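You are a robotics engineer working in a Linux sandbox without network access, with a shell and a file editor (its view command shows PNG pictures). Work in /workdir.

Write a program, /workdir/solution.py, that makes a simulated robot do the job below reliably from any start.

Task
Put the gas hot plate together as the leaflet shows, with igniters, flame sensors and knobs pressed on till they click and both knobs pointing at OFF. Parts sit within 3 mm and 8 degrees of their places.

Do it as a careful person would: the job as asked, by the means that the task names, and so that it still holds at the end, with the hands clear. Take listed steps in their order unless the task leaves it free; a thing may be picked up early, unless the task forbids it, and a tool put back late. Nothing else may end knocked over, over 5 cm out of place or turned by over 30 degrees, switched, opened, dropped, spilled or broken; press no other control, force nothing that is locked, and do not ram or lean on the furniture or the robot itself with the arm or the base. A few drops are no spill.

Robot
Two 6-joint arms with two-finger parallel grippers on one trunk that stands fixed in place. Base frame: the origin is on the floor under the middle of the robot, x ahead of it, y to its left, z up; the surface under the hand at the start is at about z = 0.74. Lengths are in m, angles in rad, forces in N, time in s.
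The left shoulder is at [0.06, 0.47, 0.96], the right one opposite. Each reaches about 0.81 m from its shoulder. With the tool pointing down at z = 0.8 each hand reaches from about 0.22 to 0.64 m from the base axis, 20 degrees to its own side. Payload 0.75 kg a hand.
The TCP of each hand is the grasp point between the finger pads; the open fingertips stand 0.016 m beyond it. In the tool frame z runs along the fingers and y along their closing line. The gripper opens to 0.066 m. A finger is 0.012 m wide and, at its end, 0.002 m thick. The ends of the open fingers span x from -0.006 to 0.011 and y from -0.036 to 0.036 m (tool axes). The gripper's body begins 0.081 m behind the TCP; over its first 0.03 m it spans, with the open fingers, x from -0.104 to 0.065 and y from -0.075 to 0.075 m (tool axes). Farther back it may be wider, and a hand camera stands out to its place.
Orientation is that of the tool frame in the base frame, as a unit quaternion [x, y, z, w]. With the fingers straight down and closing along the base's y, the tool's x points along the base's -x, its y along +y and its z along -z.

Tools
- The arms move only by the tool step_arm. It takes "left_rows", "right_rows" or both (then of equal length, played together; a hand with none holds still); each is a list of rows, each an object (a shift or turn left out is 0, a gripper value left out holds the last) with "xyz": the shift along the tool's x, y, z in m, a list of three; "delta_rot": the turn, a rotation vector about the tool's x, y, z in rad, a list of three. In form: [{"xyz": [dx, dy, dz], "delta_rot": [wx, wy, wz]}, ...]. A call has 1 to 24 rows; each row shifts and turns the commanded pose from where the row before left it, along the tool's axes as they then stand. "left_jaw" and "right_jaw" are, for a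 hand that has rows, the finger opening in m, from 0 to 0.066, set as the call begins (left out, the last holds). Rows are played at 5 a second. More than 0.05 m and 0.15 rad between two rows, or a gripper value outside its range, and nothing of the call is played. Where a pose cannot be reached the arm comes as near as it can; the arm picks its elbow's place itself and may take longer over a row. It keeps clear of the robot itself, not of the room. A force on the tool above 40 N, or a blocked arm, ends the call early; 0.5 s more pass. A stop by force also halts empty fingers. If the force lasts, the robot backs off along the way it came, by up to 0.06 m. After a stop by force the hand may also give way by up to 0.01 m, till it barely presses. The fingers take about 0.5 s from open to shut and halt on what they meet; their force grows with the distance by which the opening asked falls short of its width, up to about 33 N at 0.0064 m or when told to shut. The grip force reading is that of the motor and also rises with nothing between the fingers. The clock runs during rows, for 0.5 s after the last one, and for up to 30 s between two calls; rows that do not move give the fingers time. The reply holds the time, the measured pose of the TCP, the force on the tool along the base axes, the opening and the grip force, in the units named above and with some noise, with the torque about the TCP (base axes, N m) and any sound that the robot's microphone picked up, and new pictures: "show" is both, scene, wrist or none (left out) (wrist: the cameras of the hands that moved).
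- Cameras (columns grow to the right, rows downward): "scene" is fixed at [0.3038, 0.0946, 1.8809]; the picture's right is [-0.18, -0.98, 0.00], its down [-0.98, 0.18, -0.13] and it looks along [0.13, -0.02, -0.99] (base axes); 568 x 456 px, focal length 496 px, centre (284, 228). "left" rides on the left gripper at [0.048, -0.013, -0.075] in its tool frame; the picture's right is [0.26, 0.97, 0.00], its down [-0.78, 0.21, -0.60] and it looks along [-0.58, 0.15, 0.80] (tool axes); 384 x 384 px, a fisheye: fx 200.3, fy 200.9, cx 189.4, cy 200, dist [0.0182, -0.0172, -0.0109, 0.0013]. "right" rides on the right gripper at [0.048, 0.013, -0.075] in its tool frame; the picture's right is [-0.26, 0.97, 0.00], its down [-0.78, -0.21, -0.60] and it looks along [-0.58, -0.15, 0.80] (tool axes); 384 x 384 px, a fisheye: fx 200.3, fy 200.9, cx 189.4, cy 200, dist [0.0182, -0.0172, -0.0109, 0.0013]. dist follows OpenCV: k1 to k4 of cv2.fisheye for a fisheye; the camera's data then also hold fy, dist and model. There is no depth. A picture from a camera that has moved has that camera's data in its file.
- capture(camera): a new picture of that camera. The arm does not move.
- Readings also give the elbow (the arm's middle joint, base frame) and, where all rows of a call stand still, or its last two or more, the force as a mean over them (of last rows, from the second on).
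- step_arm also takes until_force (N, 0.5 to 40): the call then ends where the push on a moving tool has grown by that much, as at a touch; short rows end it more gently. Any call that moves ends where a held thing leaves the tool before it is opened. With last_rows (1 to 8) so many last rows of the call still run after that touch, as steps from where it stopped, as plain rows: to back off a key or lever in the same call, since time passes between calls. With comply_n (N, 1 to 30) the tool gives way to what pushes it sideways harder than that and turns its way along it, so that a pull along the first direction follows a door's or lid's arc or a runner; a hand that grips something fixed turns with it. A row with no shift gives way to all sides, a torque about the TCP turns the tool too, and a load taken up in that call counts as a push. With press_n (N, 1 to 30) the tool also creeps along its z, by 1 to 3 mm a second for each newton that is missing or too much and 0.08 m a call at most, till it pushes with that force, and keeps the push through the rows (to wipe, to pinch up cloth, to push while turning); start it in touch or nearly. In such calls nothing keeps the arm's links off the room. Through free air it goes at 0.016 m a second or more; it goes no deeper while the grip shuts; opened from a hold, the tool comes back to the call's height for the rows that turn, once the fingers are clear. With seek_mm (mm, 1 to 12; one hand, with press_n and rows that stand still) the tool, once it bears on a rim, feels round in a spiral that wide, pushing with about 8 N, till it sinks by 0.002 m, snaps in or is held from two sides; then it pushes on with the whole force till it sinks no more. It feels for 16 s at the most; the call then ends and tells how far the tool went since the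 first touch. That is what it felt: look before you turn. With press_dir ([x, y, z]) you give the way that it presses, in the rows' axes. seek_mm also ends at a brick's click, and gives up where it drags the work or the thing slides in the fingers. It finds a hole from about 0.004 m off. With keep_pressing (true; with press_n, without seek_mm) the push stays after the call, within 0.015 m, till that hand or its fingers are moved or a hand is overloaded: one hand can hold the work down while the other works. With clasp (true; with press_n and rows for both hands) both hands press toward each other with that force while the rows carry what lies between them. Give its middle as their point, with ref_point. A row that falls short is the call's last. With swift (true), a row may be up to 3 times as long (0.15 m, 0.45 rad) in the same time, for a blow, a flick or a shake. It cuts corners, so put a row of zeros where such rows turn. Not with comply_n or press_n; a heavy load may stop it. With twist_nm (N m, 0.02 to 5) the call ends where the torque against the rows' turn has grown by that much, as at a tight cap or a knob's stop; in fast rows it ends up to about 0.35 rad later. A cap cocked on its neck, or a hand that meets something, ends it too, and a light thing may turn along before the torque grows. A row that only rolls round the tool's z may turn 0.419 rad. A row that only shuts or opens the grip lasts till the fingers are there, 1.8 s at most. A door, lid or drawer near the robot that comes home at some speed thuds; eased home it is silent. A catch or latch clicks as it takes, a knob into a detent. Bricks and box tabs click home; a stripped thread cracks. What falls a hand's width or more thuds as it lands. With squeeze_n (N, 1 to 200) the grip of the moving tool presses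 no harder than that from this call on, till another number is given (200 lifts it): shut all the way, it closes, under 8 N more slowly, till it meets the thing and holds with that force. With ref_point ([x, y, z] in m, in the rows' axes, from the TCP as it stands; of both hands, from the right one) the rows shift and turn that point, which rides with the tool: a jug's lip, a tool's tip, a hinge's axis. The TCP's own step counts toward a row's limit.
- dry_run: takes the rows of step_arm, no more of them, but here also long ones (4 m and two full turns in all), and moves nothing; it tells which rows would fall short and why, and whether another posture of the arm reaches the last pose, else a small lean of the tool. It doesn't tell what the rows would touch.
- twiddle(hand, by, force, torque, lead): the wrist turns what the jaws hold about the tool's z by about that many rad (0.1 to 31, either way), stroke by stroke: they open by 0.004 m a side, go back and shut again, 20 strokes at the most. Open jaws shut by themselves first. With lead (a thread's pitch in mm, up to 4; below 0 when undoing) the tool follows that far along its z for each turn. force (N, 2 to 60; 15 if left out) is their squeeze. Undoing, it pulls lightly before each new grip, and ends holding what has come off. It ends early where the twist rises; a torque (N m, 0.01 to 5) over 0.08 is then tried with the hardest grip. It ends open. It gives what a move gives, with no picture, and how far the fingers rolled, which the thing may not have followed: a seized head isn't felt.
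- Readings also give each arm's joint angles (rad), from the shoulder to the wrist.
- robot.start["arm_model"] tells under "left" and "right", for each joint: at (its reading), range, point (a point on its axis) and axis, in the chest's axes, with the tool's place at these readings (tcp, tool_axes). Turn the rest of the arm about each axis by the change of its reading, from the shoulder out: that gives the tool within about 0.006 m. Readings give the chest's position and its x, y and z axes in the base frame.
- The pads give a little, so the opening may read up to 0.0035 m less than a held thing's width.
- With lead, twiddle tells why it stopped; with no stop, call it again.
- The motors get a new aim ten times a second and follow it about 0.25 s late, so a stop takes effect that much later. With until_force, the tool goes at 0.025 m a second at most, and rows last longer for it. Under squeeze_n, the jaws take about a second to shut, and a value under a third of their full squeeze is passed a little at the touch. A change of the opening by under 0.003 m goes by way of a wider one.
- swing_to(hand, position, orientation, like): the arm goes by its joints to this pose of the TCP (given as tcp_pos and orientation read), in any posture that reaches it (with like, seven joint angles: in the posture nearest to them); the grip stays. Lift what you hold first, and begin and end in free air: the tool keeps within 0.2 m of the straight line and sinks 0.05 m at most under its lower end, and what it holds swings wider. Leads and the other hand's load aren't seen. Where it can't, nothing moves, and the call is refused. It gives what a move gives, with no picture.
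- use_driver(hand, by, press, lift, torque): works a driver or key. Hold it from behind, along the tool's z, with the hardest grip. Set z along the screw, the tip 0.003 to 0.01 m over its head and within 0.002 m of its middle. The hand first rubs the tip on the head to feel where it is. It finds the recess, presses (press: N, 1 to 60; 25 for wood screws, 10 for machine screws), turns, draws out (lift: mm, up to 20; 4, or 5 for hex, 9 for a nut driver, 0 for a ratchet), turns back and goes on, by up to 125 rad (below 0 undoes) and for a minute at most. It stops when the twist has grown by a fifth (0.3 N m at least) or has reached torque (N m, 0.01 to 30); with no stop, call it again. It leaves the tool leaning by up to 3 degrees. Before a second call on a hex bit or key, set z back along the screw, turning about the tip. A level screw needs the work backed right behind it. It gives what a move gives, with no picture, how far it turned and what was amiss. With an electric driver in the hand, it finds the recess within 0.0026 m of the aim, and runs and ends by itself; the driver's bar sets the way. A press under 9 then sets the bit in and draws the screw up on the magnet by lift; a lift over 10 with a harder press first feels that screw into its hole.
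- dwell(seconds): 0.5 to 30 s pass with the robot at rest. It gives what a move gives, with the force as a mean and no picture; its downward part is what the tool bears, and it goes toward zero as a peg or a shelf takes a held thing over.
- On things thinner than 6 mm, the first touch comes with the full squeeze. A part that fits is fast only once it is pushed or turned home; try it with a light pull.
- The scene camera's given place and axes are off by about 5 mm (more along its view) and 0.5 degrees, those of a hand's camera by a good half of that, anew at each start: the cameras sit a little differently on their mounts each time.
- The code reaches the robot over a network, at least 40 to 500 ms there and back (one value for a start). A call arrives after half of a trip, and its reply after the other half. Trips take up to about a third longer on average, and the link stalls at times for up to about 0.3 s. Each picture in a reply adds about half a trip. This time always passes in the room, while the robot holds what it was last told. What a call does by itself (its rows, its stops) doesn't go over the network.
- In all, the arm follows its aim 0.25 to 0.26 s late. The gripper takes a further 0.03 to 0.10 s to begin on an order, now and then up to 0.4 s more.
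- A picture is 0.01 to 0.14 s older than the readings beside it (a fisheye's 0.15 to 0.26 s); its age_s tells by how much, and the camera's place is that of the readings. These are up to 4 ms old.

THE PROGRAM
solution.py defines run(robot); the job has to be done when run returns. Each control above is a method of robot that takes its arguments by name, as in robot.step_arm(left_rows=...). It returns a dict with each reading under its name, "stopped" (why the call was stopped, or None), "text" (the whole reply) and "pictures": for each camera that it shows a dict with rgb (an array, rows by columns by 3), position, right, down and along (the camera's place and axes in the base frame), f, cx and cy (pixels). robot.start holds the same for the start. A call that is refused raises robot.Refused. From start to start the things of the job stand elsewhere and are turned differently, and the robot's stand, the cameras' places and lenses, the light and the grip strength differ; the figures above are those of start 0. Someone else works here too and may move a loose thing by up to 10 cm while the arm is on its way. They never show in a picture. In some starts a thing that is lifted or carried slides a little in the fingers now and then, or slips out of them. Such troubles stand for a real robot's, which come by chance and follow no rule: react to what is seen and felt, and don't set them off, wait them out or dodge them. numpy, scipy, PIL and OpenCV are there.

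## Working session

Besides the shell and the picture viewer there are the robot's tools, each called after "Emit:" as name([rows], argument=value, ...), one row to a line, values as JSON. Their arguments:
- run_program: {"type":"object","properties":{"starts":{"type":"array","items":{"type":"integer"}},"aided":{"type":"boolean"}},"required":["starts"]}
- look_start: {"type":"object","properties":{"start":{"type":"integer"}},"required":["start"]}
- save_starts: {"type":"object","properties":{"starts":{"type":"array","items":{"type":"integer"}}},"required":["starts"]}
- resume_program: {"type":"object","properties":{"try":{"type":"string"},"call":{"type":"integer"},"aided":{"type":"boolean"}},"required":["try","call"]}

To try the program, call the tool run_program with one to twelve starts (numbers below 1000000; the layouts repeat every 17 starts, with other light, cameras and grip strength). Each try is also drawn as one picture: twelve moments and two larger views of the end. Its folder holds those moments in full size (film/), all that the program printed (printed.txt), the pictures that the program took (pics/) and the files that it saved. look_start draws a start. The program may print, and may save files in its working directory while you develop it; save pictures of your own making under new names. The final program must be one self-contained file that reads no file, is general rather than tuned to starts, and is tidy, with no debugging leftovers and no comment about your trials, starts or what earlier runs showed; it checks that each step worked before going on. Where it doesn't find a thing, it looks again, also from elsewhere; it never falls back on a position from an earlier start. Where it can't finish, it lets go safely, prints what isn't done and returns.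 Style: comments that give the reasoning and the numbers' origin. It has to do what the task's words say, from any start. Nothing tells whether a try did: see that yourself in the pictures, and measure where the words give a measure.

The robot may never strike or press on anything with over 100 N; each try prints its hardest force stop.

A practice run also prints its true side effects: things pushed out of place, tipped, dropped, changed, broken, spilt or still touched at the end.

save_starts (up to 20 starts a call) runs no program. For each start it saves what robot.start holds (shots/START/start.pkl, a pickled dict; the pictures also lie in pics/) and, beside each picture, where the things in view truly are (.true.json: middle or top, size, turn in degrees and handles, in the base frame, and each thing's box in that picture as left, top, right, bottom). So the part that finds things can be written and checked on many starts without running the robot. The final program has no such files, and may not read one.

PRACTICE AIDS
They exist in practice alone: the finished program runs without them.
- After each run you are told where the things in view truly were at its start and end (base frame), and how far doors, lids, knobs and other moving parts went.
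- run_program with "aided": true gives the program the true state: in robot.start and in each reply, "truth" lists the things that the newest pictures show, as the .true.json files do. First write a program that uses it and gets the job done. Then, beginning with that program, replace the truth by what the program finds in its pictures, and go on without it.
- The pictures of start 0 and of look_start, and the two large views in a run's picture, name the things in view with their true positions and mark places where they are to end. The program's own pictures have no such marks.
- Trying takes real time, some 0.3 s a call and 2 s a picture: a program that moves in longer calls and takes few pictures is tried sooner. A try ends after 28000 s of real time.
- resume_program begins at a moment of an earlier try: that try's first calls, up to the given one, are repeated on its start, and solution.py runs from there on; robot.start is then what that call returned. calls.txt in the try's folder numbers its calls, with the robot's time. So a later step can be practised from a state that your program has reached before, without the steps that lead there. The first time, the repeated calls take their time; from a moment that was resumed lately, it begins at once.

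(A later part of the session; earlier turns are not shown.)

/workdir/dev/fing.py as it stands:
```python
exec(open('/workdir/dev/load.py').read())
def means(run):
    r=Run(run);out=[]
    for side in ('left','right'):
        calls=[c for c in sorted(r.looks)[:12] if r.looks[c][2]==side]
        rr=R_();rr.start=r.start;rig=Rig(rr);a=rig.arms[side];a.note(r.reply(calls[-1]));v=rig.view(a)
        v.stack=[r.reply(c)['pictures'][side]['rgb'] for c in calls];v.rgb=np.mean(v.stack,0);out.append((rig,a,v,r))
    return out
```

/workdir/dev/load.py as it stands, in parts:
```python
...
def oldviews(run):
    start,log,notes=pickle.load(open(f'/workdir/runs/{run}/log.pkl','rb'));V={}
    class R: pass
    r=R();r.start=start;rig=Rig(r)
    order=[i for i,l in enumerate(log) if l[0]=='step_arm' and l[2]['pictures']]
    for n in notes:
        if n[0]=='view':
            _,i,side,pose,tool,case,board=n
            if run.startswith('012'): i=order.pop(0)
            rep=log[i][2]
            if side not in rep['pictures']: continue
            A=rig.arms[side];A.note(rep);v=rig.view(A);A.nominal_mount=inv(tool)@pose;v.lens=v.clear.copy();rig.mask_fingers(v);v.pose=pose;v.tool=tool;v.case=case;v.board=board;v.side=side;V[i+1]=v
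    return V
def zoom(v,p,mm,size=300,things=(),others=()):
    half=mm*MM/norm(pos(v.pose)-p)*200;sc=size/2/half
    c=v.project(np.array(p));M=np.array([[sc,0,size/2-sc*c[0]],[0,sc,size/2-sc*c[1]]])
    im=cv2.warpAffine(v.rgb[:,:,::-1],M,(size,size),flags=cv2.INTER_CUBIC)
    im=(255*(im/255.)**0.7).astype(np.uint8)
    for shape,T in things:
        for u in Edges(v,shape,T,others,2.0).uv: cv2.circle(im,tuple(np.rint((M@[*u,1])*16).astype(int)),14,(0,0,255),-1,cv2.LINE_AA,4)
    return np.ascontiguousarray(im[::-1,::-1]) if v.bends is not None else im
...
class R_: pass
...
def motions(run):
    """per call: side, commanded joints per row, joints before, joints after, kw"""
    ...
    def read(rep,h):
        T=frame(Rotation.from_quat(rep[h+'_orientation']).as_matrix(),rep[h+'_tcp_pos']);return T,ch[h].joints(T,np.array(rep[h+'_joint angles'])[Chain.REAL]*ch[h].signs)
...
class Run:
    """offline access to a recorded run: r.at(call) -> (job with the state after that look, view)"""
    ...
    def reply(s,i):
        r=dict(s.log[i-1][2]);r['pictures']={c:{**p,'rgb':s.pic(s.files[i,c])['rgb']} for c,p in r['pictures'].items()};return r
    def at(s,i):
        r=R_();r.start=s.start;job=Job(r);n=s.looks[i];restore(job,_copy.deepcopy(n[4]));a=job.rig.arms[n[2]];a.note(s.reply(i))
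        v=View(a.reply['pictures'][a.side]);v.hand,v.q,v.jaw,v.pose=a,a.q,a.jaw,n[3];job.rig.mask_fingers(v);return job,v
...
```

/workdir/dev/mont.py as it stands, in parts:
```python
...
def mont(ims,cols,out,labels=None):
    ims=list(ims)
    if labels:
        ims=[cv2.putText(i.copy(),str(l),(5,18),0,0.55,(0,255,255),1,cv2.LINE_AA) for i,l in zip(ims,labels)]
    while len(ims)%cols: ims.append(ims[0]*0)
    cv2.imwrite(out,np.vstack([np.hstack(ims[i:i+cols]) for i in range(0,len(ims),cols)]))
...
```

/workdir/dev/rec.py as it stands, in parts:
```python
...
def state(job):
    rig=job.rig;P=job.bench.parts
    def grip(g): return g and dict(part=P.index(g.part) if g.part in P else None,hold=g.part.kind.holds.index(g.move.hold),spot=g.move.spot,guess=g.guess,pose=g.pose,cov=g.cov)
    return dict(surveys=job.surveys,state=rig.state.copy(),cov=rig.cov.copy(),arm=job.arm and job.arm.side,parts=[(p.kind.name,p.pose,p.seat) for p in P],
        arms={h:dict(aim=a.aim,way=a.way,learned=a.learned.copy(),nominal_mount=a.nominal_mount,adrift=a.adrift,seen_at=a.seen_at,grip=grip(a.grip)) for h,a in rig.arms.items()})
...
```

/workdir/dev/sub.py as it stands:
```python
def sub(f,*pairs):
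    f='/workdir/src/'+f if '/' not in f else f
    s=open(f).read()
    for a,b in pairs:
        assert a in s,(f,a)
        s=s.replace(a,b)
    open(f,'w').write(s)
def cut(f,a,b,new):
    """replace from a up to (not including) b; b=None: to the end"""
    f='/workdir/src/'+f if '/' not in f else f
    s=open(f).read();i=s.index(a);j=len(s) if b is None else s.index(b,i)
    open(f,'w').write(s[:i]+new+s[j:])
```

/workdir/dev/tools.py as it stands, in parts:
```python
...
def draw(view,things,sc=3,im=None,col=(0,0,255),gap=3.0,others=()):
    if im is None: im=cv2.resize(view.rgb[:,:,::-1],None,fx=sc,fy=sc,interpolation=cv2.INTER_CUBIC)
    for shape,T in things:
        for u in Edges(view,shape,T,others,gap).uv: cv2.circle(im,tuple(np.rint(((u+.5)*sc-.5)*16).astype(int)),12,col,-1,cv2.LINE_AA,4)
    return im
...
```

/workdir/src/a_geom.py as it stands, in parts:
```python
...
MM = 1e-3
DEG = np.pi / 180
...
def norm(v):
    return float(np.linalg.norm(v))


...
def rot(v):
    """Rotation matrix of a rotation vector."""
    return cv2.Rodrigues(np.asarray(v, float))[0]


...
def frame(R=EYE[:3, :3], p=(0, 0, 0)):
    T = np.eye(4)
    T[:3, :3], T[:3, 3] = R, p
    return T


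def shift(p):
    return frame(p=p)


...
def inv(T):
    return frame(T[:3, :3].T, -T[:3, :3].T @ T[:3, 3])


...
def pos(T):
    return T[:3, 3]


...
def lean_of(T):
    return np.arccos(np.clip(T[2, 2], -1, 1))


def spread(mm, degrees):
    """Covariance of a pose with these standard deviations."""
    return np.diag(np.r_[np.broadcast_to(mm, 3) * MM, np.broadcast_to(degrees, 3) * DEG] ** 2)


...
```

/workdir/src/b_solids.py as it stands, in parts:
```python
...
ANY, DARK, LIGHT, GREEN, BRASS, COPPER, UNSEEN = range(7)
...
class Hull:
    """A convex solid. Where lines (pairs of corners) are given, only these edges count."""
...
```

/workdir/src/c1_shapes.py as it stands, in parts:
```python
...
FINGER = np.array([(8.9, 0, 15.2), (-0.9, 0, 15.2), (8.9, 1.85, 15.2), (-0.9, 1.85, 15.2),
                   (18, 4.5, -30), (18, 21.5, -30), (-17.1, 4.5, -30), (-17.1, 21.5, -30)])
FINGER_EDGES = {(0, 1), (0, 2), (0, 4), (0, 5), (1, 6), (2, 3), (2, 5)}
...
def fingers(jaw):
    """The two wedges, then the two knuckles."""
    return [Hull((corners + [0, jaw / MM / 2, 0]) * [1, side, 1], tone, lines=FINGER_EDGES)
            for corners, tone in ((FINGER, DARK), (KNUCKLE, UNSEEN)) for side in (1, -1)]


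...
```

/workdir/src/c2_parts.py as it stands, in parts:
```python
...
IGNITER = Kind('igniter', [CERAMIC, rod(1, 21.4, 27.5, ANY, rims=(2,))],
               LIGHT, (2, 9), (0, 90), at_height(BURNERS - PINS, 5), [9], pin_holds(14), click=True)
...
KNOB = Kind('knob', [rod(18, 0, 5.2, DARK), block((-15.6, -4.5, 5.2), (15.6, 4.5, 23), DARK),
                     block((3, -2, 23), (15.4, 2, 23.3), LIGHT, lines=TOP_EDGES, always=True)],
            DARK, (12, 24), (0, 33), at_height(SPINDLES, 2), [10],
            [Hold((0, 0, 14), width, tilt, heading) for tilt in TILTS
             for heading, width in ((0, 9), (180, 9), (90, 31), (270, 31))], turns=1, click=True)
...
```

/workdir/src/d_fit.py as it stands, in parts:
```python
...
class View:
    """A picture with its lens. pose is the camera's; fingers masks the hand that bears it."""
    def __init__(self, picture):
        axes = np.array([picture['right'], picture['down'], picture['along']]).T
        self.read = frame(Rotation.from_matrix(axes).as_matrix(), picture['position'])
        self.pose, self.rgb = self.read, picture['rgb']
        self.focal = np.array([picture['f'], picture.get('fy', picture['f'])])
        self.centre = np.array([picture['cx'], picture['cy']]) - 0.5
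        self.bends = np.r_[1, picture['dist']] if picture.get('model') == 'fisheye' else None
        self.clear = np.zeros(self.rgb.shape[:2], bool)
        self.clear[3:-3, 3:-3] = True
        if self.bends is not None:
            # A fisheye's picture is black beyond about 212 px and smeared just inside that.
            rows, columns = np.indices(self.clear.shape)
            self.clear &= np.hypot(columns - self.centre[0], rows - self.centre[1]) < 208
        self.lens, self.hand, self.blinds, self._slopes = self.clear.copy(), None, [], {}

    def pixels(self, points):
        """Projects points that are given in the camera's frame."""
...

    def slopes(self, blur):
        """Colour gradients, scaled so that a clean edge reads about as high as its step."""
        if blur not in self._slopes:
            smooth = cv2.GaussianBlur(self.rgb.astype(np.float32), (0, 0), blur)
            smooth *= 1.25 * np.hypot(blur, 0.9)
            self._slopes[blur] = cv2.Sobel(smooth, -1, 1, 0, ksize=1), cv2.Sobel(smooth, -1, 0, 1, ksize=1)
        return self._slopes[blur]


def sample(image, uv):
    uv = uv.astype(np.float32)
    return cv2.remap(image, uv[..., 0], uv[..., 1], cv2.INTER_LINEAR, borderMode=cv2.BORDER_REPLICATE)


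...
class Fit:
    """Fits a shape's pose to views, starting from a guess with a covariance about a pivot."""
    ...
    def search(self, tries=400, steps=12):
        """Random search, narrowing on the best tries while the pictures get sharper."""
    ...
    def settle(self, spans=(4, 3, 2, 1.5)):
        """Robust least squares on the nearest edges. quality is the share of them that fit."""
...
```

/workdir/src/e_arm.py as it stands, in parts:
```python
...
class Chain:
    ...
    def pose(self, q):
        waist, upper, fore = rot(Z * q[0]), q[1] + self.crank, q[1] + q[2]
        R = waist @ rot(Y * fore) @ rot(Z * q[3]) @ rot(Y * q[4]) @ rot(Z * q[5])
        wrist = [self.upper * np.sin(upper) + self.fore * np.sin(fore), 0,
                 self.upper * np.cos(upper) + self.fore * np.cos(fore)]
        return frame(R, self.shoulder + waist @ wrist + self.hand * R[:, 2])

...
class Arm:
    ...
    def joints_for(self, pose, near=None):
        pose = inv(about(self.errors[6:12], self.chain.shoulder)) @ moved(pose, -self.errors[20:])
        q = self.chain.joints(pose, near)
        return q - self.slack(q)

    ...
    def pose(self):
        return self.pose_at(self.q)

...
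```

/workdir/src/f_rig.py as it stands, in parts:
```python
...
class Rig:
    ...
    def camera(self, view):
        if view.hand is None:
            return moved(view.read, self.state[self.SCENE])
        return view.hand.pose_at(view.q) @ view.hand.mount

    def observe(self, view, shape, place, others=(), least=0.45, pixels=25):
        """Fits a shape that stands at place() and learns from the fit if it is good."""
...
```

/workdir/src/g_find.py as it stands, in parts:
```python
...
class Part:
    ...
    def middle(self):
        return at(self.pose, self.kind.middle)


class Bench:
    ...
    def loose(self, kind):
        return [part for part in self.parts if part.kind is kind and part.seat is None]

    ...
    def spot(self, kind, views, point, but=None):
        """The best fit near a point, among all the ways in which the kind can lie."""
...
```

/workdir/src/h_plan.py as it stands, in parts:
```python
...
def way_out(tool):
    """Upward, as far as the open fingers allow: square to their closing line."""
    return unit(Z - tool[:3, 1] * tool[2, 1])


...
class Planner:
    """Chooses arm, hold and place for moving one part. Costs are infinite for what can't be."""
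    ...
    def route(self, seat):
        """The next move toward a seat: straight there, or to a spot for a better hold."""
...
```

View /tmp/p.png

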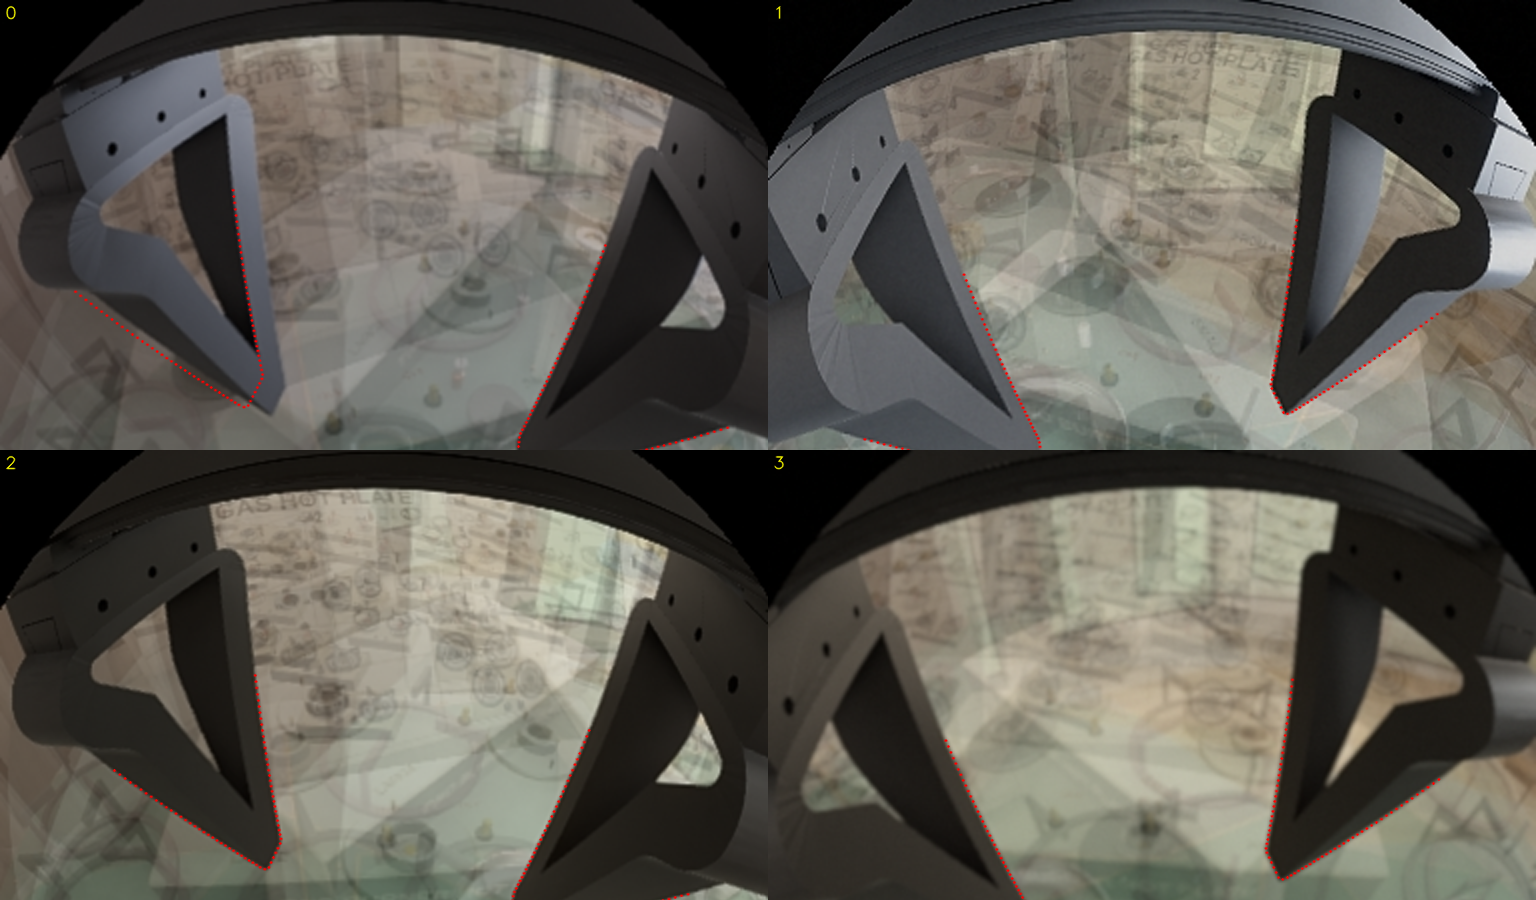

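```bash
cd /workdir; grep -n "TONES\|^ANY" src/b_solids.py; sed -n 90,117p src/b_solids.py; cat > /tmp/a.py <<'E'
exec(open('/workdir/dev/fing.py').read())
ims=[]
def anyf(jaw): return [Hull((FINGER+[0,jaw/MM/2,0])*[1,s,1],ANY,lines=FINGER_EDGES) for s in (1,-1)]
def tips(a,v): return v.pixels(at(inv(a.mount),np.vstack([s.corners[[0,2,4,5]] for s in fingers(v.jaw)[:2]])))
for d in sorted(glob.glob('/workdir/runs/02[01]_*')+glob.glob('/workdir/runs/019_*')):
    run=os.path.basename(d);t=run
    try: M=means(run)
    except Exception as e: continue
    for rig,a,v,r in M:
        s0,c0=rig.state.copy(),rig.cov.copy();S=np.array(v.stack,np.float32);ref=None;t+=' |'
        Lg=np.log(S+8);ch=Lg-Lg.mean(-1,keepdims=True)
        for name,rgb,shape in (('dark',S.mean(0),fingers(v.jaw)[:2]),('any',S.mean(0),anyf(v.jaw)),
              ('range',np.dstack([S.mean((0,3)),np.ptp(S,axis=0).mean(-1),400*np.linalg.norm(ch.std(0),axis=-1)]),anyf(v.jaw)),
              ('max',S.max(0),fingers(v.jaw)[:2]),('maxany',S.max(0),anyf(v.jaw))):
            rig.state[:]=s0;rig.cov[:]=c0;v.rgb=rgb;v._slopes={}
            f=rig.observe(v,shape,lambda:a.pose);u=tips(a,v);ref=u if ref is None else ref
            t+=' %s'%('none' if f is None else '%.2f/%.1f'%(f.quality,np.abs(u-ref).max()))
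            if run=='021_start12' and a.side=='left':
                v.rgb=np.clip(rgb,0,255).astype(np.uint8);ims.append(np.ascontiguousarray(draw(v,[(shape,a.pose)],1.3)[::-1,::-1][:330]))
    print(t)
mont(ims,3,'/tmp/p.png',range(5))
E
python3 /tmp/a.py
```

```text
7:ANY, DARK, LIGHT, GREEN, BRASS, COPPER, UNSEEN = range(7)
8:TONES = np.array([[0, 0, 0], [-.33, -.33, -.33], [.33, .33, .33], [-1, 1, 0],
class Hull:
    """A convex solid. Where lines (pairs of corners) are given, only these edges count."""

    def __init__(self, corners, tone, lines=None, always=False):
        self.corners = np.array(corners, float) * MM
        self.centre, self.tone, self.always = self.corners.mean(0), tone, always
        hull = ConvexHull(self.corners)
        self.planes, self.edges, self.pairs = hull.equations, [], []
        for f, (face, beside) in enumerate(zip(hull.simplices, hull.neighbors)):
            for corner, g in zip(face, beside):
                pair = tuple(sorted(face[face != corner]))
                bent = self.planes[f, :3] @ self.planes[g, :3] < 0.99999
                if f < g and bent:
                    self.pairs.append(list(pair))
                    if tone != UNSEEN and (lines is None or pair in lines):
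                        self.edges.append((pair, self.planes[[f, g]]))
        self.edges.sort(key=lambda edge: edge[0])

    def outline(self, eye, gap):
        for pair, planes in self.edges:
            a, b = self.corners[list(pair)]
            facing = planes[:, :3] @ eye + planes[:, 3] > 0
            if self.always or facing[0] != facing[1]:
                count = int(np.clip(norm(b - a) / gap, 1, 100))
                ones, t = np.ones((count, 1)), (np.arange(count)[:, None] + 0.5) / count
                out = planes[:, :3].sum(0) * ([1, 1, 0.01] if self.always else 1)
                yield a + t * (b - a), ones * unit(b - a), ones * unit(out), np.full(count, self.tone)

019_start0 | 0.98/0.0 0.98/0.0 0.99/0.1 1.00/0.2 1.00/0.2 | 0.99/0.0 0.99/0.0 0.99/0.3 1.00/0.1 1.00/0.1
019_start1 | 0.98/0.0 0.98/0.0 0.99/0.3 1.00/0.1 1.00/0.1 | 0.99/0.0 0.99/0.0 0.99/0.1 1.00/0.2 1.00/0.2
019_start3 | 0.98/0.0 0.98/0.0 0.99/0.2 1.00/0.1 1.00/0.1 | 0.99/0.0 0.99/0.0 0.99/0.3 1.00/0.1 1.00/0.1
019_start5 | 0.98/0.0 0.98/0.0 0.99/0.4 1.00/0.4 1.00/0.4 | 0.98/0.0 0.98/0.0 0.98/1.1 0.99/0.5 0.99/0.4
019_start7 | 0.99/0.0 0.99/0.0 0.99/0.0 1.00/0.2 1.00/0.2 | 0.99/0.0 0.99/0.0 0.99/0.1 1.00/0.2 1.00/0.2
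019_start9 | 0.99/0.0 0.99/0.0 0.99/0.1 1.00/0.2 1.00/0.2 | 0.99/0.0 0.99/0.0 0.99/0.2 1.00/0.3 1.00/0.3
020_start21 | 0.98/0.0 0.99/0.0 0.99/0.2 0.99/0.1 0.99/0.1 | 0.98/0.0 0.98/0.0 0.98/0.8 0.99/0.5 0.99/0.5
020_start28 | 0.99/0.0 0.99/0.0 0.99/0.1 1.00/0.1 1.00/0.1 | 0.99/0.0 0.99/0.0 0.99/0.2 1.00/0.1 1.00/0.1
020_start29 | 0.98/0.0 0.98/0.0 0.99/0.2 1.00/0.1 1.00/0.1 | 0.98/0.0 0.98/0.0 0.99/0.6 0.99/0.2 1.00/0.2
020_start31 | 0.97/0.0 0.98/0.0 0.98/0.1 0.99/0.1 0.99/0.1 | 0.99/0.0 0.99/0.0 0.99/0.1 1.00/0.0 1.00/0.0
020_start32 | 0.98/0.0 0.98/0.0 0.99/0.4 1.00/0.1 1.00/0.1 | 0.99/0.0 0.99/0.0 0.99/0.2 1.00/0.1 1.00/0.1
021_start10 | 0.99/0.0 0.99/0.0 0.99/0.1 1.00/0.1 1.00/0.1 | 0.98/0.0 0.98/0.0 0.98/0.2 0.99/0.1 0.99/0.1
021_start12 | 0.72/0.0 0.90/23.9 0.97/24.9 0.96/24.2 0.98/24.2 | 0.90/0.0 0.92/0.1 0.97/0.9 0.99/0.5 0.99/0.5
021_start13 | 0.98/0.0 0.98/0.0 0.99/0.0 1.00/0.2 1.00/0.2 | 0.98/0.0 0.98/0.0 0.98/0.3 0.99/0.2 0.99/0.2
021_start14 | 0.98/0.0 0.98/0.0 0.99/0.5 0.99/0.1 1.00/0.1 | 0.98/0.0 0.98/0.0 0.98/0.5 0.99/0.2 0.99/0.2
021_start15 | 0.98/0.0 0.98/0.0 0.99/0.2 1.00/0.0 1.00/0.0 | 0.98/0.0 0.98/0.0 0.98/0.4 0.99/0.1 0.99/0.1
021_start16 | 0.99/0.0 0.99/0.0 0.99/0.1 1.00/0.3 1.00/0.3 | 0.99/0.0 0.99/0.0 0.99/0.2 1.00/0.6 1.00/0.6
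021_start4 | 0.99/0.0 0.99/0.0 0.99/0.2 1.00/0.0 1.00/0.0 | 0.99/0.0 0.99/0.0 0.98/0.2 1.00/0.1 1.00/0.1
021_start6 | 0.98/0.0 0.98/0.0 0.99/0.1 1.00/0.2 1.00/0.2 | 0.99/0.0 0.99/0.0 0.99/0.1 1.00/0.0 1.00/0.0
021_start7 | 0.99/0.0 0.99/0.0 0.99/0.0 1.00/0.2 1.00/0.2 | 0.99/0.0 0.99/0.0 0.99/0.1 1.00/0.2 1.00/0.2
021_start8 | 0.96/0.0 0.96/0.0 0.98/1.1 0.99/0.5 0.99/0.5 | 0.97/0.0 0.97/0.0 0.98/0.8 0.99/0.5 0.99/0.5
```

View /tmp/p.png

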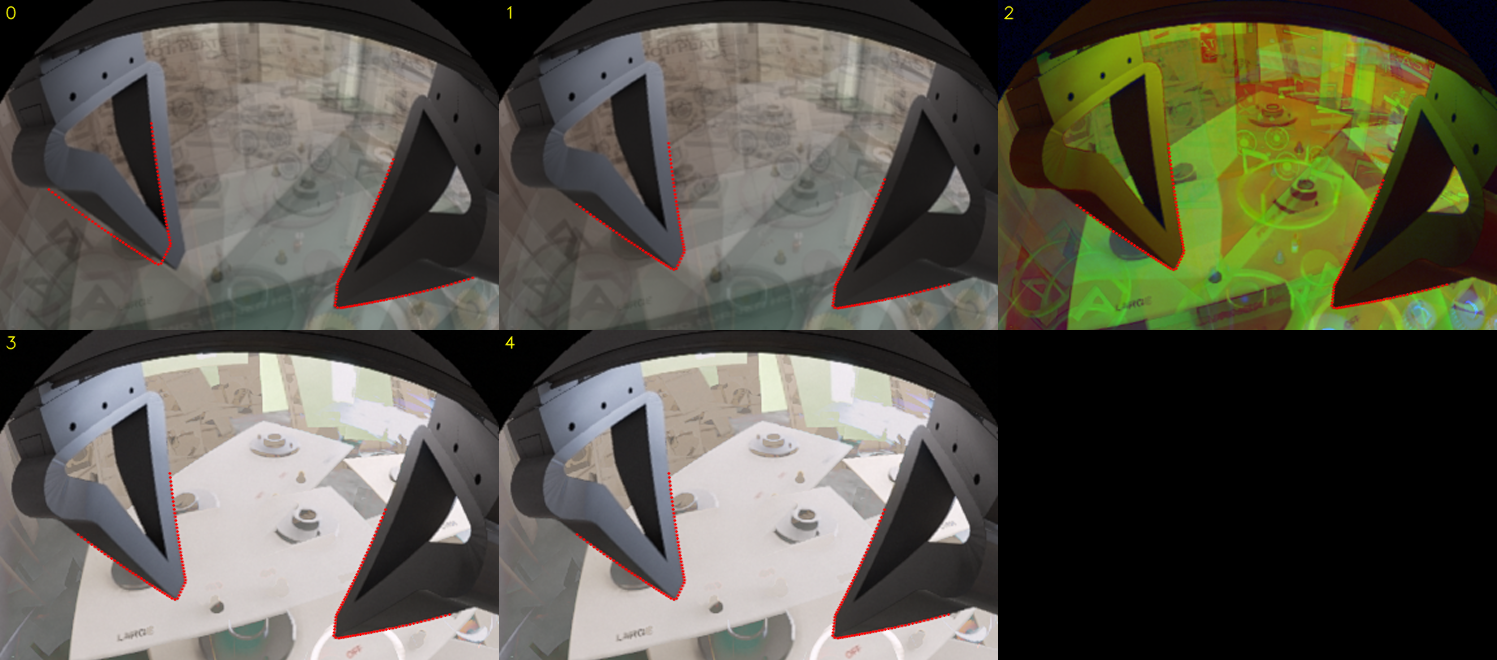

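```bash
cd /workdir; dmesg 2>/dev/null | tail -5; cat /sys/fs/cgroup/memory.events /sys/fs/cgroup/memory.max /sys/fs/cgroup/memory.peak 2>/dev/null | tr '\n' ' '; free -m; cat > /tmp/e.py <<'E'
exec(open('/workdir/dev/sub.py').read())
cut('d_fit.py','    def slopes(self, blur):','def sample(','''    @functools.lru_cache(18)
    def slopes(self, blur):
        """Colour gradients, scaled so that a clean edge reads about as high as its step."""
        smooth = cv2.GaussianBlur(self.rgb.astype(np.float32), (0, 0), blur)
        smooth *= 1.25 * np.hypot(blur, 0.9)
        return cv2.Sobel(smooth, -1, 1, 0, ksize=1), cv2.Sobel(smooth, -1, 0, 1, ksize=1)


''')
sub('d_fit.py',("self.lens, self.hand, self.blinds, self._slopes = self.clear.copy(), None, [], {}","self.lens, self.hand, self.blinds = self.clear.copy(), None, []"))
E
export OMP_NUM_THREADS=1 OPENBLAS_NUM_THREADS=1; echo 'import resource;print("rss",resource.getrusage(0).ru_maxrss//1000)' >> dev/findbench.py; python3 dev/findbench.py - 020_start28; python3 /tmp/e.py;  python3 -m cProfile -s tottime dev/findbench.py - 020_start28 | head -32 | cut -c1-130; sed -n '/mount igniter 95/,/mount igniter -95/p' runs/021_start8/trace.txt | grep -vE "travel|ease|look@[0-9]+ [-0-9. ]+$" | sed 's/found.*knob/found knob/' | cut -c1-170
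```

```text
               total        used        free      shared  buff/cache   available
Mem:            3984         350        3308          13         551        3634
Swap:              0           0           0
020_start28 14 14 36s
rss 450
020_start28 14 14 41s
rss 294
         10177018 function calls (10159361 primitive calls) in 39.964 seconds

   Ordered by: internal time

   ncalls  tottime  percall  cumtime  percall filename:lineno(function)
   474136   11.278    0.000   11.278    0.000 {method 'reduce' of 'numpy.ufunc' objects}
    49176    2.270    0.000    2.270    0.000 <string>:86(<genexpr>)
    16392    2.069    0.000   15.451    0.001 <string>:83(contrast)
    32901    1.980    0.000    1.980    0.000 {remap}
    17646    1.757    0.000    3.152    0.000 <string>:125(hides)
     1061    1.743    0.002   24.340    0.023 <string>:140(search)
   210077    1.413    0.000    6.810    0.000 _linalg.py:2623(norm)
    50351    1.130    0.000    1.759    0.000 <string>:23(pixels)
   159777    1.001    0.000    1.022    0.000 <string>:63(at)
    37048    0.980    0.000    2.403    0.000 <string>:37(outline)
    47040    0.944    0.000    2.060    0.000 <string>:108(outline)
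     1392    0.922    0.001    0.922    0.001 {warpAffine}
    14734    0.845    0.000    1.155    0.000 <string>:72(hides)
    88263    0.517    0.000    0.517    0.000 {method 'astype' of 'numpy.ndarray' objects}
    37196    0.503    0.000    0.690    0.000 _index_tricks_impl.py:344(__getitem__)
    47295    0.464    0.000    0.622    0.000 _polynomial_impl.py:711(polyval)
   113354    0.390    0.000    0.416    0.000 _methods.py:98(_clip)
     5127    0.382    0.000    5.209    0.001 <string>:52(unhidden)
     5010    0.330    0.000    8.129    0.002 <string>:66(__init__)
      244    0.317    0.001    0.317    0.001 {GaussianBlur}
       27    0.294    0.011    3.332    0.123 <string>:82(score)
       27    0.271    0.010    0.271    0.010 {method 'sort' of 'numpy.ndarray' objects}
   114397    0.264    0.000    0.819    0.000 <string>:23(unit)
    74406    0.247    0.000    0.552    0.000 <string>:59(inv)
    95408    0.219    0.000    0.296    0.000 _twodim_base_impl.py:176(eye)
2 === mount igniter 95 cpu 1 clock 
2 SURVEY
2 OVERLOOK
16 found knob[-139  390   12]0 sensor[-17 381  15]0 sensor[  51 -413   14]0 gniter[-175   84   -7]90 gniter[-179  -55    2]0
16 route igniter left tilt -70 15.2  q [-0.9  0.6  1.7 -0.3  1.   2.5]
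20   spot igniter q0.63 m3 lean 90 [ 21.8  -1.5  -1.    1.4  29.2 177.1]
20 route igniter left tilt 90 18.4 [-15.   5.  62.] q [-1.   0.5  2.  -0.   0.7  2.2]
21   spot igniter q0.64 m11 lean 90 [-2.   0.3 -1.2 -0.  -0.1  0.6]
29   look@29 - - grip [ 0.   0.5  2.2 -0.6  0.2  1.4] n1 q0.52 w8.2
32   look@32 0.65 - grip [-0.   0.3  1.7 -0.4 -1.1  2.4] n2 q0.68 w8.2 miss [-0.1  1.5 14.1  2.2 -0.8  0. ]
37   look@37 0.63 - grip [-0.4  0.4  1.6 -0.5 -2.2  2. ] n3 q0.65 w8.2 miss [ 0.6  0.7  7.5 -0.4 -1.8  0. ]
39   land True [ 0.2 -1.1  1.2]
41 route igniter left tilt 10 0.0  q [-0.8  0.7  1.2  0.   1.  -0.1]
43   spot igniter q0.42 m-4 lean 0 [-3.6 -0.8 -1.4 -0.6  0.4  0. ]
43   MISHAP it is not where it was
44 CIRCLE [0.4 0.1 0.8] 3
47 found knob[-139  390   12]0 sensor[-17 381  15]0 sensor[  51 -413   14]0 gniter[-179  -55    2]0 gniter[ 60 -90  68]90
47 route igniter left tilt 10 0.2  q [-1.2  0.8  1.4  0.2  0.9 -1.4]
48   spot igniter q0.70 m9 lean 0 [ 1.1  0.8  0.2 -0.2  0.1 -0. ]
53   look@53 0.77 0.75 grip [-0.1  0.1  0.2  0.5  0.6 -0.1] n1 q0.75 w8.2
54   look@54 0.89 - grip [-0.2  0.1  0.2  0.3  1.5 -0.1] n2 q0.61 w8.2 miss [-0.8  0.2 28.2  0.8  0.4  0. ]
57   look@57 0.89 - grip [-0.2  0.1  0.2  0.3  1.3 -0. ] n3 q0.70 w8.2 miss [ 0.1  0.4 12.3  0.  -0.2  0. ]
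58   ! heard: snap
59   land True [-0.4 -0.1  1. ]
61   judge igniter 1 1 0.66 [ 0.4 -0.7  0.   0.  -0.  -0. ]
61 === mount igniter -95 cpu 75 clock 186.0
```

```bash
cd /workdir; cat > /tmp/a.py <<'E'
exec(open('/workdir/dev/load.py').read())
r=Run('021_start8');ims=[];p=np.array([0.432,0.063,0.828]);print([c for c in sorted(r.looks) if 39<c<85])
for i in (41,43,45,46,47):
    job,v=r.at(i);P=[q for q in r.at(41)[0].bench.parts if q.kind is IGNITER];T=max(P,key=lambda q:q.pose[2,3]).pose
    ims.append(zoom(v,p,40,300))
    f=job.bench.spot(IGNITER,[v],pos(T)+[0,0,.014]);print(i,'%.2f %.0f'%(f.quality,f.support),lean_of(f.pose)/DEG,pos(f.pose)*1e3,pos(T)*1e3)
    ims.append(zoom(v,p,40,300,[(IGNITER.shape,f.pose)]))
caps=[i+1 for i,l in enumerate(r.log) if l[0]=='capture']
for c in caps[:2]:
    sc=View(r.reply(c)['pictures']['scene']);sc.pose=job.rig.camera(sc);ims.append(zoom(sc,p,40,300))
mont(ims,6,'/tmp/p.png',range(12))
E
python3 /tmp/a.py
```

```text
[41, 43, 45, 46, 47, 48, 50, 53, 54, 57, 61, 63, 64, 65, 67, 68, 69, 72, 73, 74, 75, 76, 77, 79, 80, 81, 82, 83, 84]
41 0.83 60 0.1257645229050143 [438.14  66.71 813.69] [439.75  67.3  815.29]
43 0.54 16 0.29695464258318677 [436.09  66.62 813.77] [439.75  67.3  815.29]
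45 0.59 22 0.19291178925216615 [436.39  66.05 813.74] [439.75  67.3  815.29]
46 0.58 21 0.12980361344822747 [436.36  67.   813.91] [439.75  67.3  815.29]
47 0.53 20 0.03378502783349735 [436.7   74.38 813.78] [439.75  67.3  815.29]
```

View /tmp/p.png

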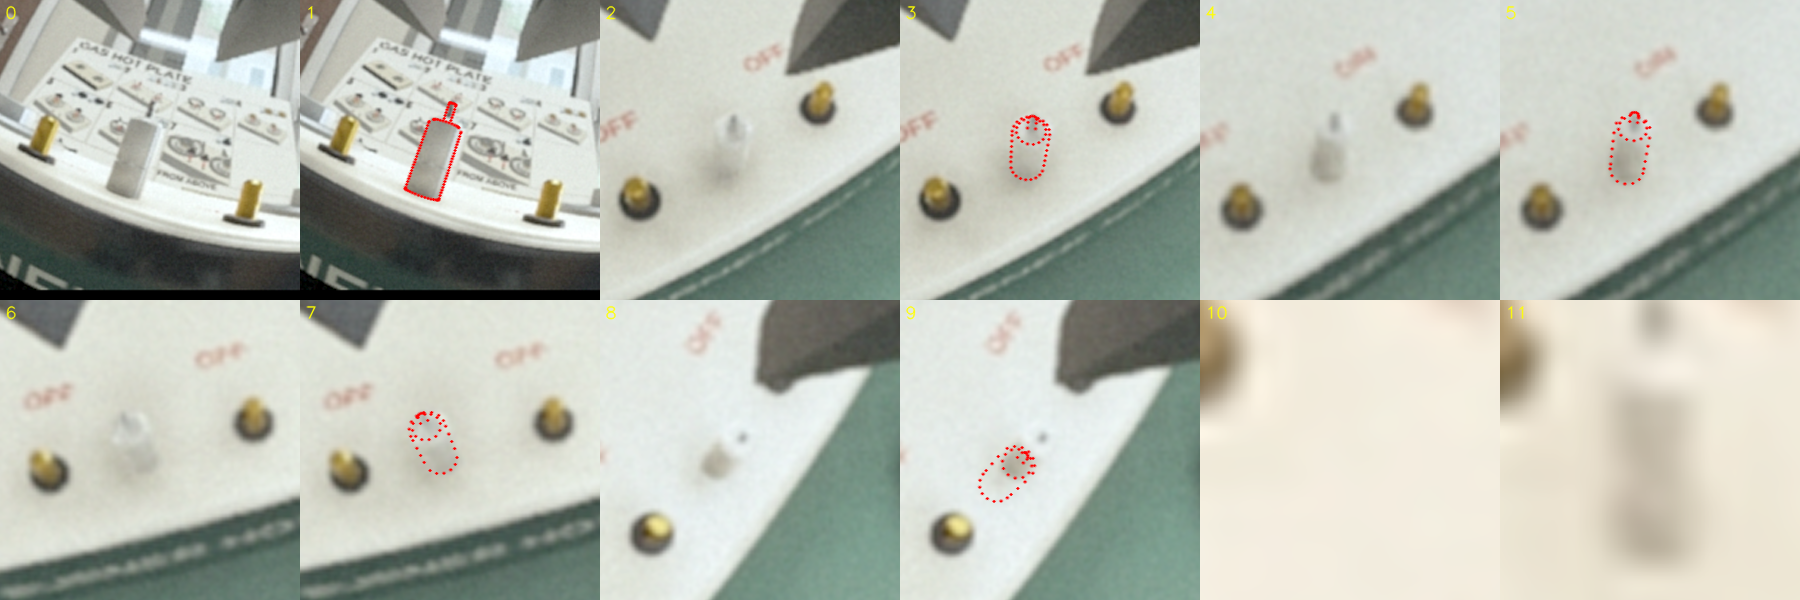

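```bash
cd /workdir; cat > /tmp/a.py <<'E'
exec(open('/workdir/dev/load.py').read())
np.set_printoptions(precision=2,suppress=True)
r=Run('021_start10');job,v=r.at(max(c for c in r.looks if c<=285));part=job.bench.loose(KNOB)[-1];part=min(job.bench.loose(KNOB),key=lambda p:p.middle[1]);print(part.middle,lean_of(part.pose)/DEG)
m=Planner(job.bench,part).route(KNOB.seats[1]);a=m.arm;print(a.chain.limits.T)
hover=shift(way_out(m.tool)*0.045)@m.tool
print('tool',a.joints_for(m.tool),way_out(m.tool))
for z in (0,.02,.04,.06,.08,.1,.12): print(z,a.joints_for(shift(Z*z)@hover),a.joints_for(shift(Z*(z+.045))@m.tool),hover[2,3]+z)
M=[x for x in motions('021_start10') if 289<=x[0]<=290]
for x in M: print(x[2][-9:],x[4])
E
python3 /tmp/a.py
```

```text
[ 0.33 -0.41  0.76] 27.48819155145922
[[-3.05 -1.82  0.03 -3.05 -1.83 -3.05]
 [ 3.05  1.22  3.11  3.05  2.2   3.05]]
tool [-0.15  0.25  2.61  1.36  0.46  2.64] [-0.35 -0.23  0.91]
0 [-0.21  0.04  2.66  1.03  0.55  2.95] [-0.15  0.05  2.61  1.01  0.54  3.04] 0.8121914572379573
0.02 [-0.21 -0.05  2.64  0.91  0.61  3.1 ] [-0.15 -0.03  2.59  0.89  0.6  -3.1 ] 0.8321914572379573
0.04 [-0.21 -0.13  2.62  0.8   0.68 -3.05] [-0.15 -0.11  2.57  0.8   0.66 -2.98] 0.8521914572379573
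0.06 [-0.21 -0.21  2.6   0.73  0.75 -2.95] [-0.15 -0.18  2.55  0.72  0.73 -2.88] 0.8721914572379572
0.08 [-0.22 -0.27  2.57  0.67  0.82 -2.86] [-0.15 -0.24  2.51  0.66  0.8  -2.8 ] 0.8921914572379572
0.1 [-0.22 -0.33  2.53  0.62  0.9  -2.79] [-0.15 -0.29  2.48  0.62  0.88 -2.73] 0.9121914572379572
0.12 [-0.22 -0.38  2.49  0.58  0.97 -2.73] [-0.15 -0.34  2.44  0.58  0.95 -2.67] 0.9321914572379573
[[-0.28 -0.38  2.36  0.38  1.12 -1.69]
 [-0.28 -0.38  2.38  0.4   1.1  -1.8 ]
 [-0.27 -0.37  2.39  0.43  1.08 -1.91]
 [-0.26 -0.37  2.41  0.45  1.05 -2.02]
 [-0.26 -0.36  2.43  0.48  1.03 -2.13]
 [-0.25 -0.36  2.44  0.5   1.01 -2.24]
 [-0.24 -0.35  2.46  0.53  0.98 -2.35]
 [-0.23 -0.35  2.48  0.55  0.96 -2.46]
 [-0.23 -0.35  2.5   0.58  0.94 -2.57]] [-0.23 -0.33  2.49  0.58  0.94 -2.57]
[[-0.21 -0.34  2.53  0.62  0.89 -2.79]
 [-0.21 -0.29  2.56  0.66  0.83 -2.85]
 [-0.21 -0.24  2.59  0.71  0.77 -2.92]
 [-0.21 -0.18  2.61  0.77  0.71 -3.  ]
 [-0.21 -0.11  2.63  0.84  0.65 -3.09]
 [-0.21 -0.04  2.65  0.93  0.59 -3.2 ]
 [-0.21  0.03  2.66  1.04  0.54 -3.33]
 [-0.21  0.03  2.66  1.04  0.54 -3.33]
 [-0.21  0.03  2.66  1.04  0.54 -3.33]] [-0.21 -0.11  2.61  0.82  0.66 -3.06]
```

```bash
cd /workdir; F='travel|look@[0-9]+ [-0-9. ]+$'; echo "#7"; sed -n '/mount igniter -95/,/mount flame sensor 95/p' runs/021_start7/trace.txt | grep -vE "$F|ease" | sed 's/found.*gniter/found gniter/' | cut -c1-150; echo "#14"; sed -n '/mount knob -30/,$p' runs/021_start14/trace.txt | grep -vE "$F" | cut -c1-150 | head -24; echo "#16"; grep -vE "$F" runs/021_start16/trace.txt | grep -B7 -A8 "missed it" | sed 's/found.*p ring/found ring/' | cut -c1-150; echo "#6"; grep -B5 "case is not" runs/021_start6/trace.txt | cut -c1-150
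```

```text
#7
41 === mount igniter -95 cpu 67 clock 108.1
41 route igniter None None inf  
41   MISHAP no hold reaches it
42 CIRCLE [ 0.3 -0.1  0.7] 3
47 found gniter[-180  -65   -8]90
47 route igniter right tilt 90 20.8 [  15. -145.   62.] q [ 1.1  0.7  1.6  0.   0.8 -2. ]
50   spot igniter q0.68 m6 lean 90 [ -21.9    0.4   -1.1   -0.6  -31.5 -175.9]
50 route igniter None None inf  
50   MISHAP no hold reaches it
51 CIRCLE [ 0.3 -0.1  0.7] 3
54 found gniter[-180  -64   -7]90
54 route igniter right tilt 90 20.4 [  15. -145.   62.] q [ 1.1  0.7  1.6  0.   0.8 -2. ]
56   spot igniter q0.66 m5 lean 90 [-2.6  0.4 -0.2  0.  -0.   0.5]
66   look@66 - 0.96 grip [-0.1 -0.3  0.5  0.2 -0.9  1. ] n1 q0.81 w8.1
68   look@68 0.59 - grip [-0.1 -0.4  0.5  0.3 -0.9  1. ] n2 q0.57 w8.1 miss [ 0.3  0.9 24.8  0.5 -0.1 -0. ]
71   look@71 0.53 - grip [-0.1 -0.4  0.4  0.3 -0.6  1.2] n3 q0.60 w8.1 miss [-1.2 -0.6  8.7  0.5  0.6 -0. ]
74   look@74 0.52 - grip [-0.3 -0.6  0.7  0.4 -0.1  0.1] n4 q0.53 w8.1 miss [ 1.1  0.   7.8 -0.2 -1.   0. ]
76   land True [-1.5  0.   0.6]
78 route igniter right tilt 10 0.1  q [ 0.7  0.6  1.4  0.   0.9 -0.1]
80   spot igniter q0.75 m10 lean 0 [-0.3  0.1 -0.5  0.5 -0.3  0. ]
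89   look@89 0.92 0.78 grip [-0.6 -0.  -0.5 -0.6  0.5  0.1] n1 q0.56 w8.1 miss [-24.4 -51.5  15.4  -0.8   1.4   0. ]
90   look@90 0.94 - grip [-0.6 -0.1 -0.5 -0.5  0.3  0.1] n2 q0.74 w8.1 miss [ 0.3 -1.8 29.9  0.2 -0.2  0. ]
92   look@92 0.94 - grip [-0.5 -0.1 -0.6 -0.3  0.5  0.1] n3 q0.73 w8.1 miss [-0.5  0.3 12.2 -0.4  0.4 -0. ]
93   ! heard: snap
94   land True [1.1 0.5 0.6]
96   judge igniter 1 1 0.78 [ 0.8  0.   0.   0.   0.1 -0. ]
96 === mount flame sensor 95 cpu 83 clock 256.6
#14
325 === mount knob -30 cpu 122 clock 903.3
325 route knob right tilt 45 3.7  q [-0.1  0.3  2.4  0.4  0.8  2.4]
328   spot knob q0.82 m34 lean 34 [-0.2  0.4 -1.   0.2  5.3  0. ]
333   ease 5 True [ 1.3 -0.7  0.6]
334   ease 1 True [ 0.5 -0.4 -0.2]
336   look@336 - 0.93 grip [-0.4 -0.2 -0.3  0.5  0.1  0.2] n1 q0.65 w11.0
338   look@338 0.73 0.77 grip [-0.3 -0.2 -0.4  0.4  0.2  0.2] n2 q0.49 w11.0 miss [-0.8 -1.3 27.  -0.2  0.5 -0.1]
343   ease 5 True [-0.6  0.5 -0.6]
343   look@343 0.67 - grip [-0.3 -0.1 -0.4  0.5  0.3  0.2] n3 q0.58 w11.0 miss [-0.8  0.4 12.2 -0.2 -0.  -1.1]
345   land True [ 1.7 -0.7  1.2]
346   ! the right tool went since the first touch: [0.0001, 0.0004, -0.0008] heard: snap stopped in row 2 (right hand): it sank and bears again, or is
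346   seek 10 [ 2.4  0.1 -0.7]
348   judge knob 1 1 0.76 0.62 [ 1.3 -0.2 -0.2 -0.   0.1 -0.4]
348 INSPECT
351 CIRCLE [0.5 0.1 0.8] 2
353   judge grate 1 1 0.67 0.67 [ 1.1  0.2  0.7  0.1 -0.4 -0.4]
353   judge knob 1 1 0.80 0.63 [ 0.  -0.7 -0.1 -0.  -0.1 -0. ]
354 CIRCLE [ 0.5 -0.1  0.8] 2
356   judge grate 1 1 0.67 0.68 [-0.3 -0.4  0.6  0.1 -0.1  0.5]
356   judge knob 1 1 0.79 0.62 [ 0.   1.2 -0.   0.  -0.1  2.4]
357 end cpu 127
#16
102   seek 10 [ 2.   0.2 -2.3]
104   judge flame sensor 1 1 0.76 [ 0.  0. -0.  0. -0. -0.]
104 === mount drip ring 95 cpu 80 clock 242.3
104 route drip ring left tilt 20 1.7  q [-0.8  0.5  1.9  0.5  0.5 -1.2]
108   spot drip ring q0.80 m160 lean 1 [-0.4 -1.6  0.2  0.8  1.4 -0. ]
113   ease 5 True [-0.7  0.2 -0.6]
117   ease 4 True [0.5 0.3 0.2]
119   MISHAP the fingers missed it
120 route drip ring left tilt 30 1.6  q [-0.3  0.7  1.7 -0.7  0.8  1.9]
122   spot drip ring q0.22 m-173 lean 1 [39.9 -0.4 -1.6 -0.4 -1.3  0. ]
122   MISHAP it is not where it was
123 CIRCLE [0.4 0.2 0.8] 3
126 found ring[-31 288   8]1
126 route drip ring left tilt 20 1.8  q [-0.6  0.5  2.   0.6  0.6 -1.5]
127   spot drip ring q0.69 m97 lean 0 [ 1.4 -0.5 -0.9 -0.8  0.1  0. ]
129   ease 2 True [ 0.5 -0.1  0.1]
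#6
182   look@182 - 0.93 grip [ 1.4  0.1 -1.4  0.1  0.7  1.2] n1 q0.57 w52.9
184   travel left True [ 0.8  1.1 -0.5]
184   look@184 - - grip [ 1.6  0.2 -1.6  0.3  0.6  0.8] n2 q0.74 w52.9 miss [ 0.5  1.2 30.6 -0.3  0.4  0. ]
184 OVERLOOK
185   travel left True [-2.5  3.8 -1.2]
186   MISHAP the case is not where it was
```

```bash
cd /workdir; cat > /tmp/a.py <<'E'
exec(open('/workdir/dev/load.py').read())
ims=[]
for run,calls,p in (('021_start7',(45,50,56,61),(0.27,-0.054,0.7447)),('021_start8',(5,20,21,26),(0.27,0.144,0.7447)),('019_start1',(42,45,51,53),(0.319,-0.064,0.7447))):
    r=Run(run)
    for i in calls:
        if i not in r.looks: i=min(r.looks,key=lambda c:abs(c-i))
        job,v=r.at(i);P=min([q for q in job.bench.parts if q.kind is IGNITER],key=lambda q:norm(q.middle-p),default=None);m=P.middle if P else np.array(p)
        m=m*[1,1,0]+[0,0,.7447];t=f'{run} {i}';F=[]
        for s in (-1,1):
            best=None
            for dx in (-.004,0,.004):
                T=frame(rot(Y*s*np.pi/2),m+X*dx)@shift(-IGNITER.middle)
                f=Fit([v],IGNITER.shape,T,spread((4,4,1.5),(1,1,8)),[],m).search().settle()
                if best is None or f.merit>best.merit: best=f
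            t+=' | q%.2f s%.0f m%.1f'%(best.quality,best.support,best.merit);F.append(best)
        print(t)
        ims+=[zoom(v,m,24,200),zoom(v,m,24,200,[(IGNITER.shape,F[0].pose)]),zoom(v,m,24,200,[(IGNITER.shape,F[1].pose)])]
mont(ims,6,'/tmp/p.png',range(len(ims)))
E
python3 /tmp/a.py
```

```text
021_start7 45 | q0.13 s5 m-13.4 | q0.16 s4 m-8.9
021_start7 50 | q0.83 s44 m17.3 | q0.61 s34 m6.0
021_start7 56 | q0.81 s42 m16.0 | q0.66 s36 m8.6
021_start7 60 | q0.74 s47 m15.2 | q0.56 s37 m3.9
021_start8 5 | q0.62 s22 m4.3 | q0.57 s22 m2.8
021_start8 20 | q0.63 s31 m6.3 | q0.43 s23 m-3.5
021_start8 21 | q0.57 s30 m3.9 | q0.67 s37 m9.3
021_start8 23 | q0.70 s46 m13.1 | q0.57 s38 m4.9
019_start1 42 | q0.60 s31 m5.0 | q0.53 s27 m1.5
019_start1 45 | q0.75 s41 m13.6 | q0.64 s33 m7.1
019_start1 51 | q0.78 s42 m15.3 | q0.82 s40 m15.6
019_start1 53 | q0.67 s31 m7.9 | q0.56 s30 m3.3
```

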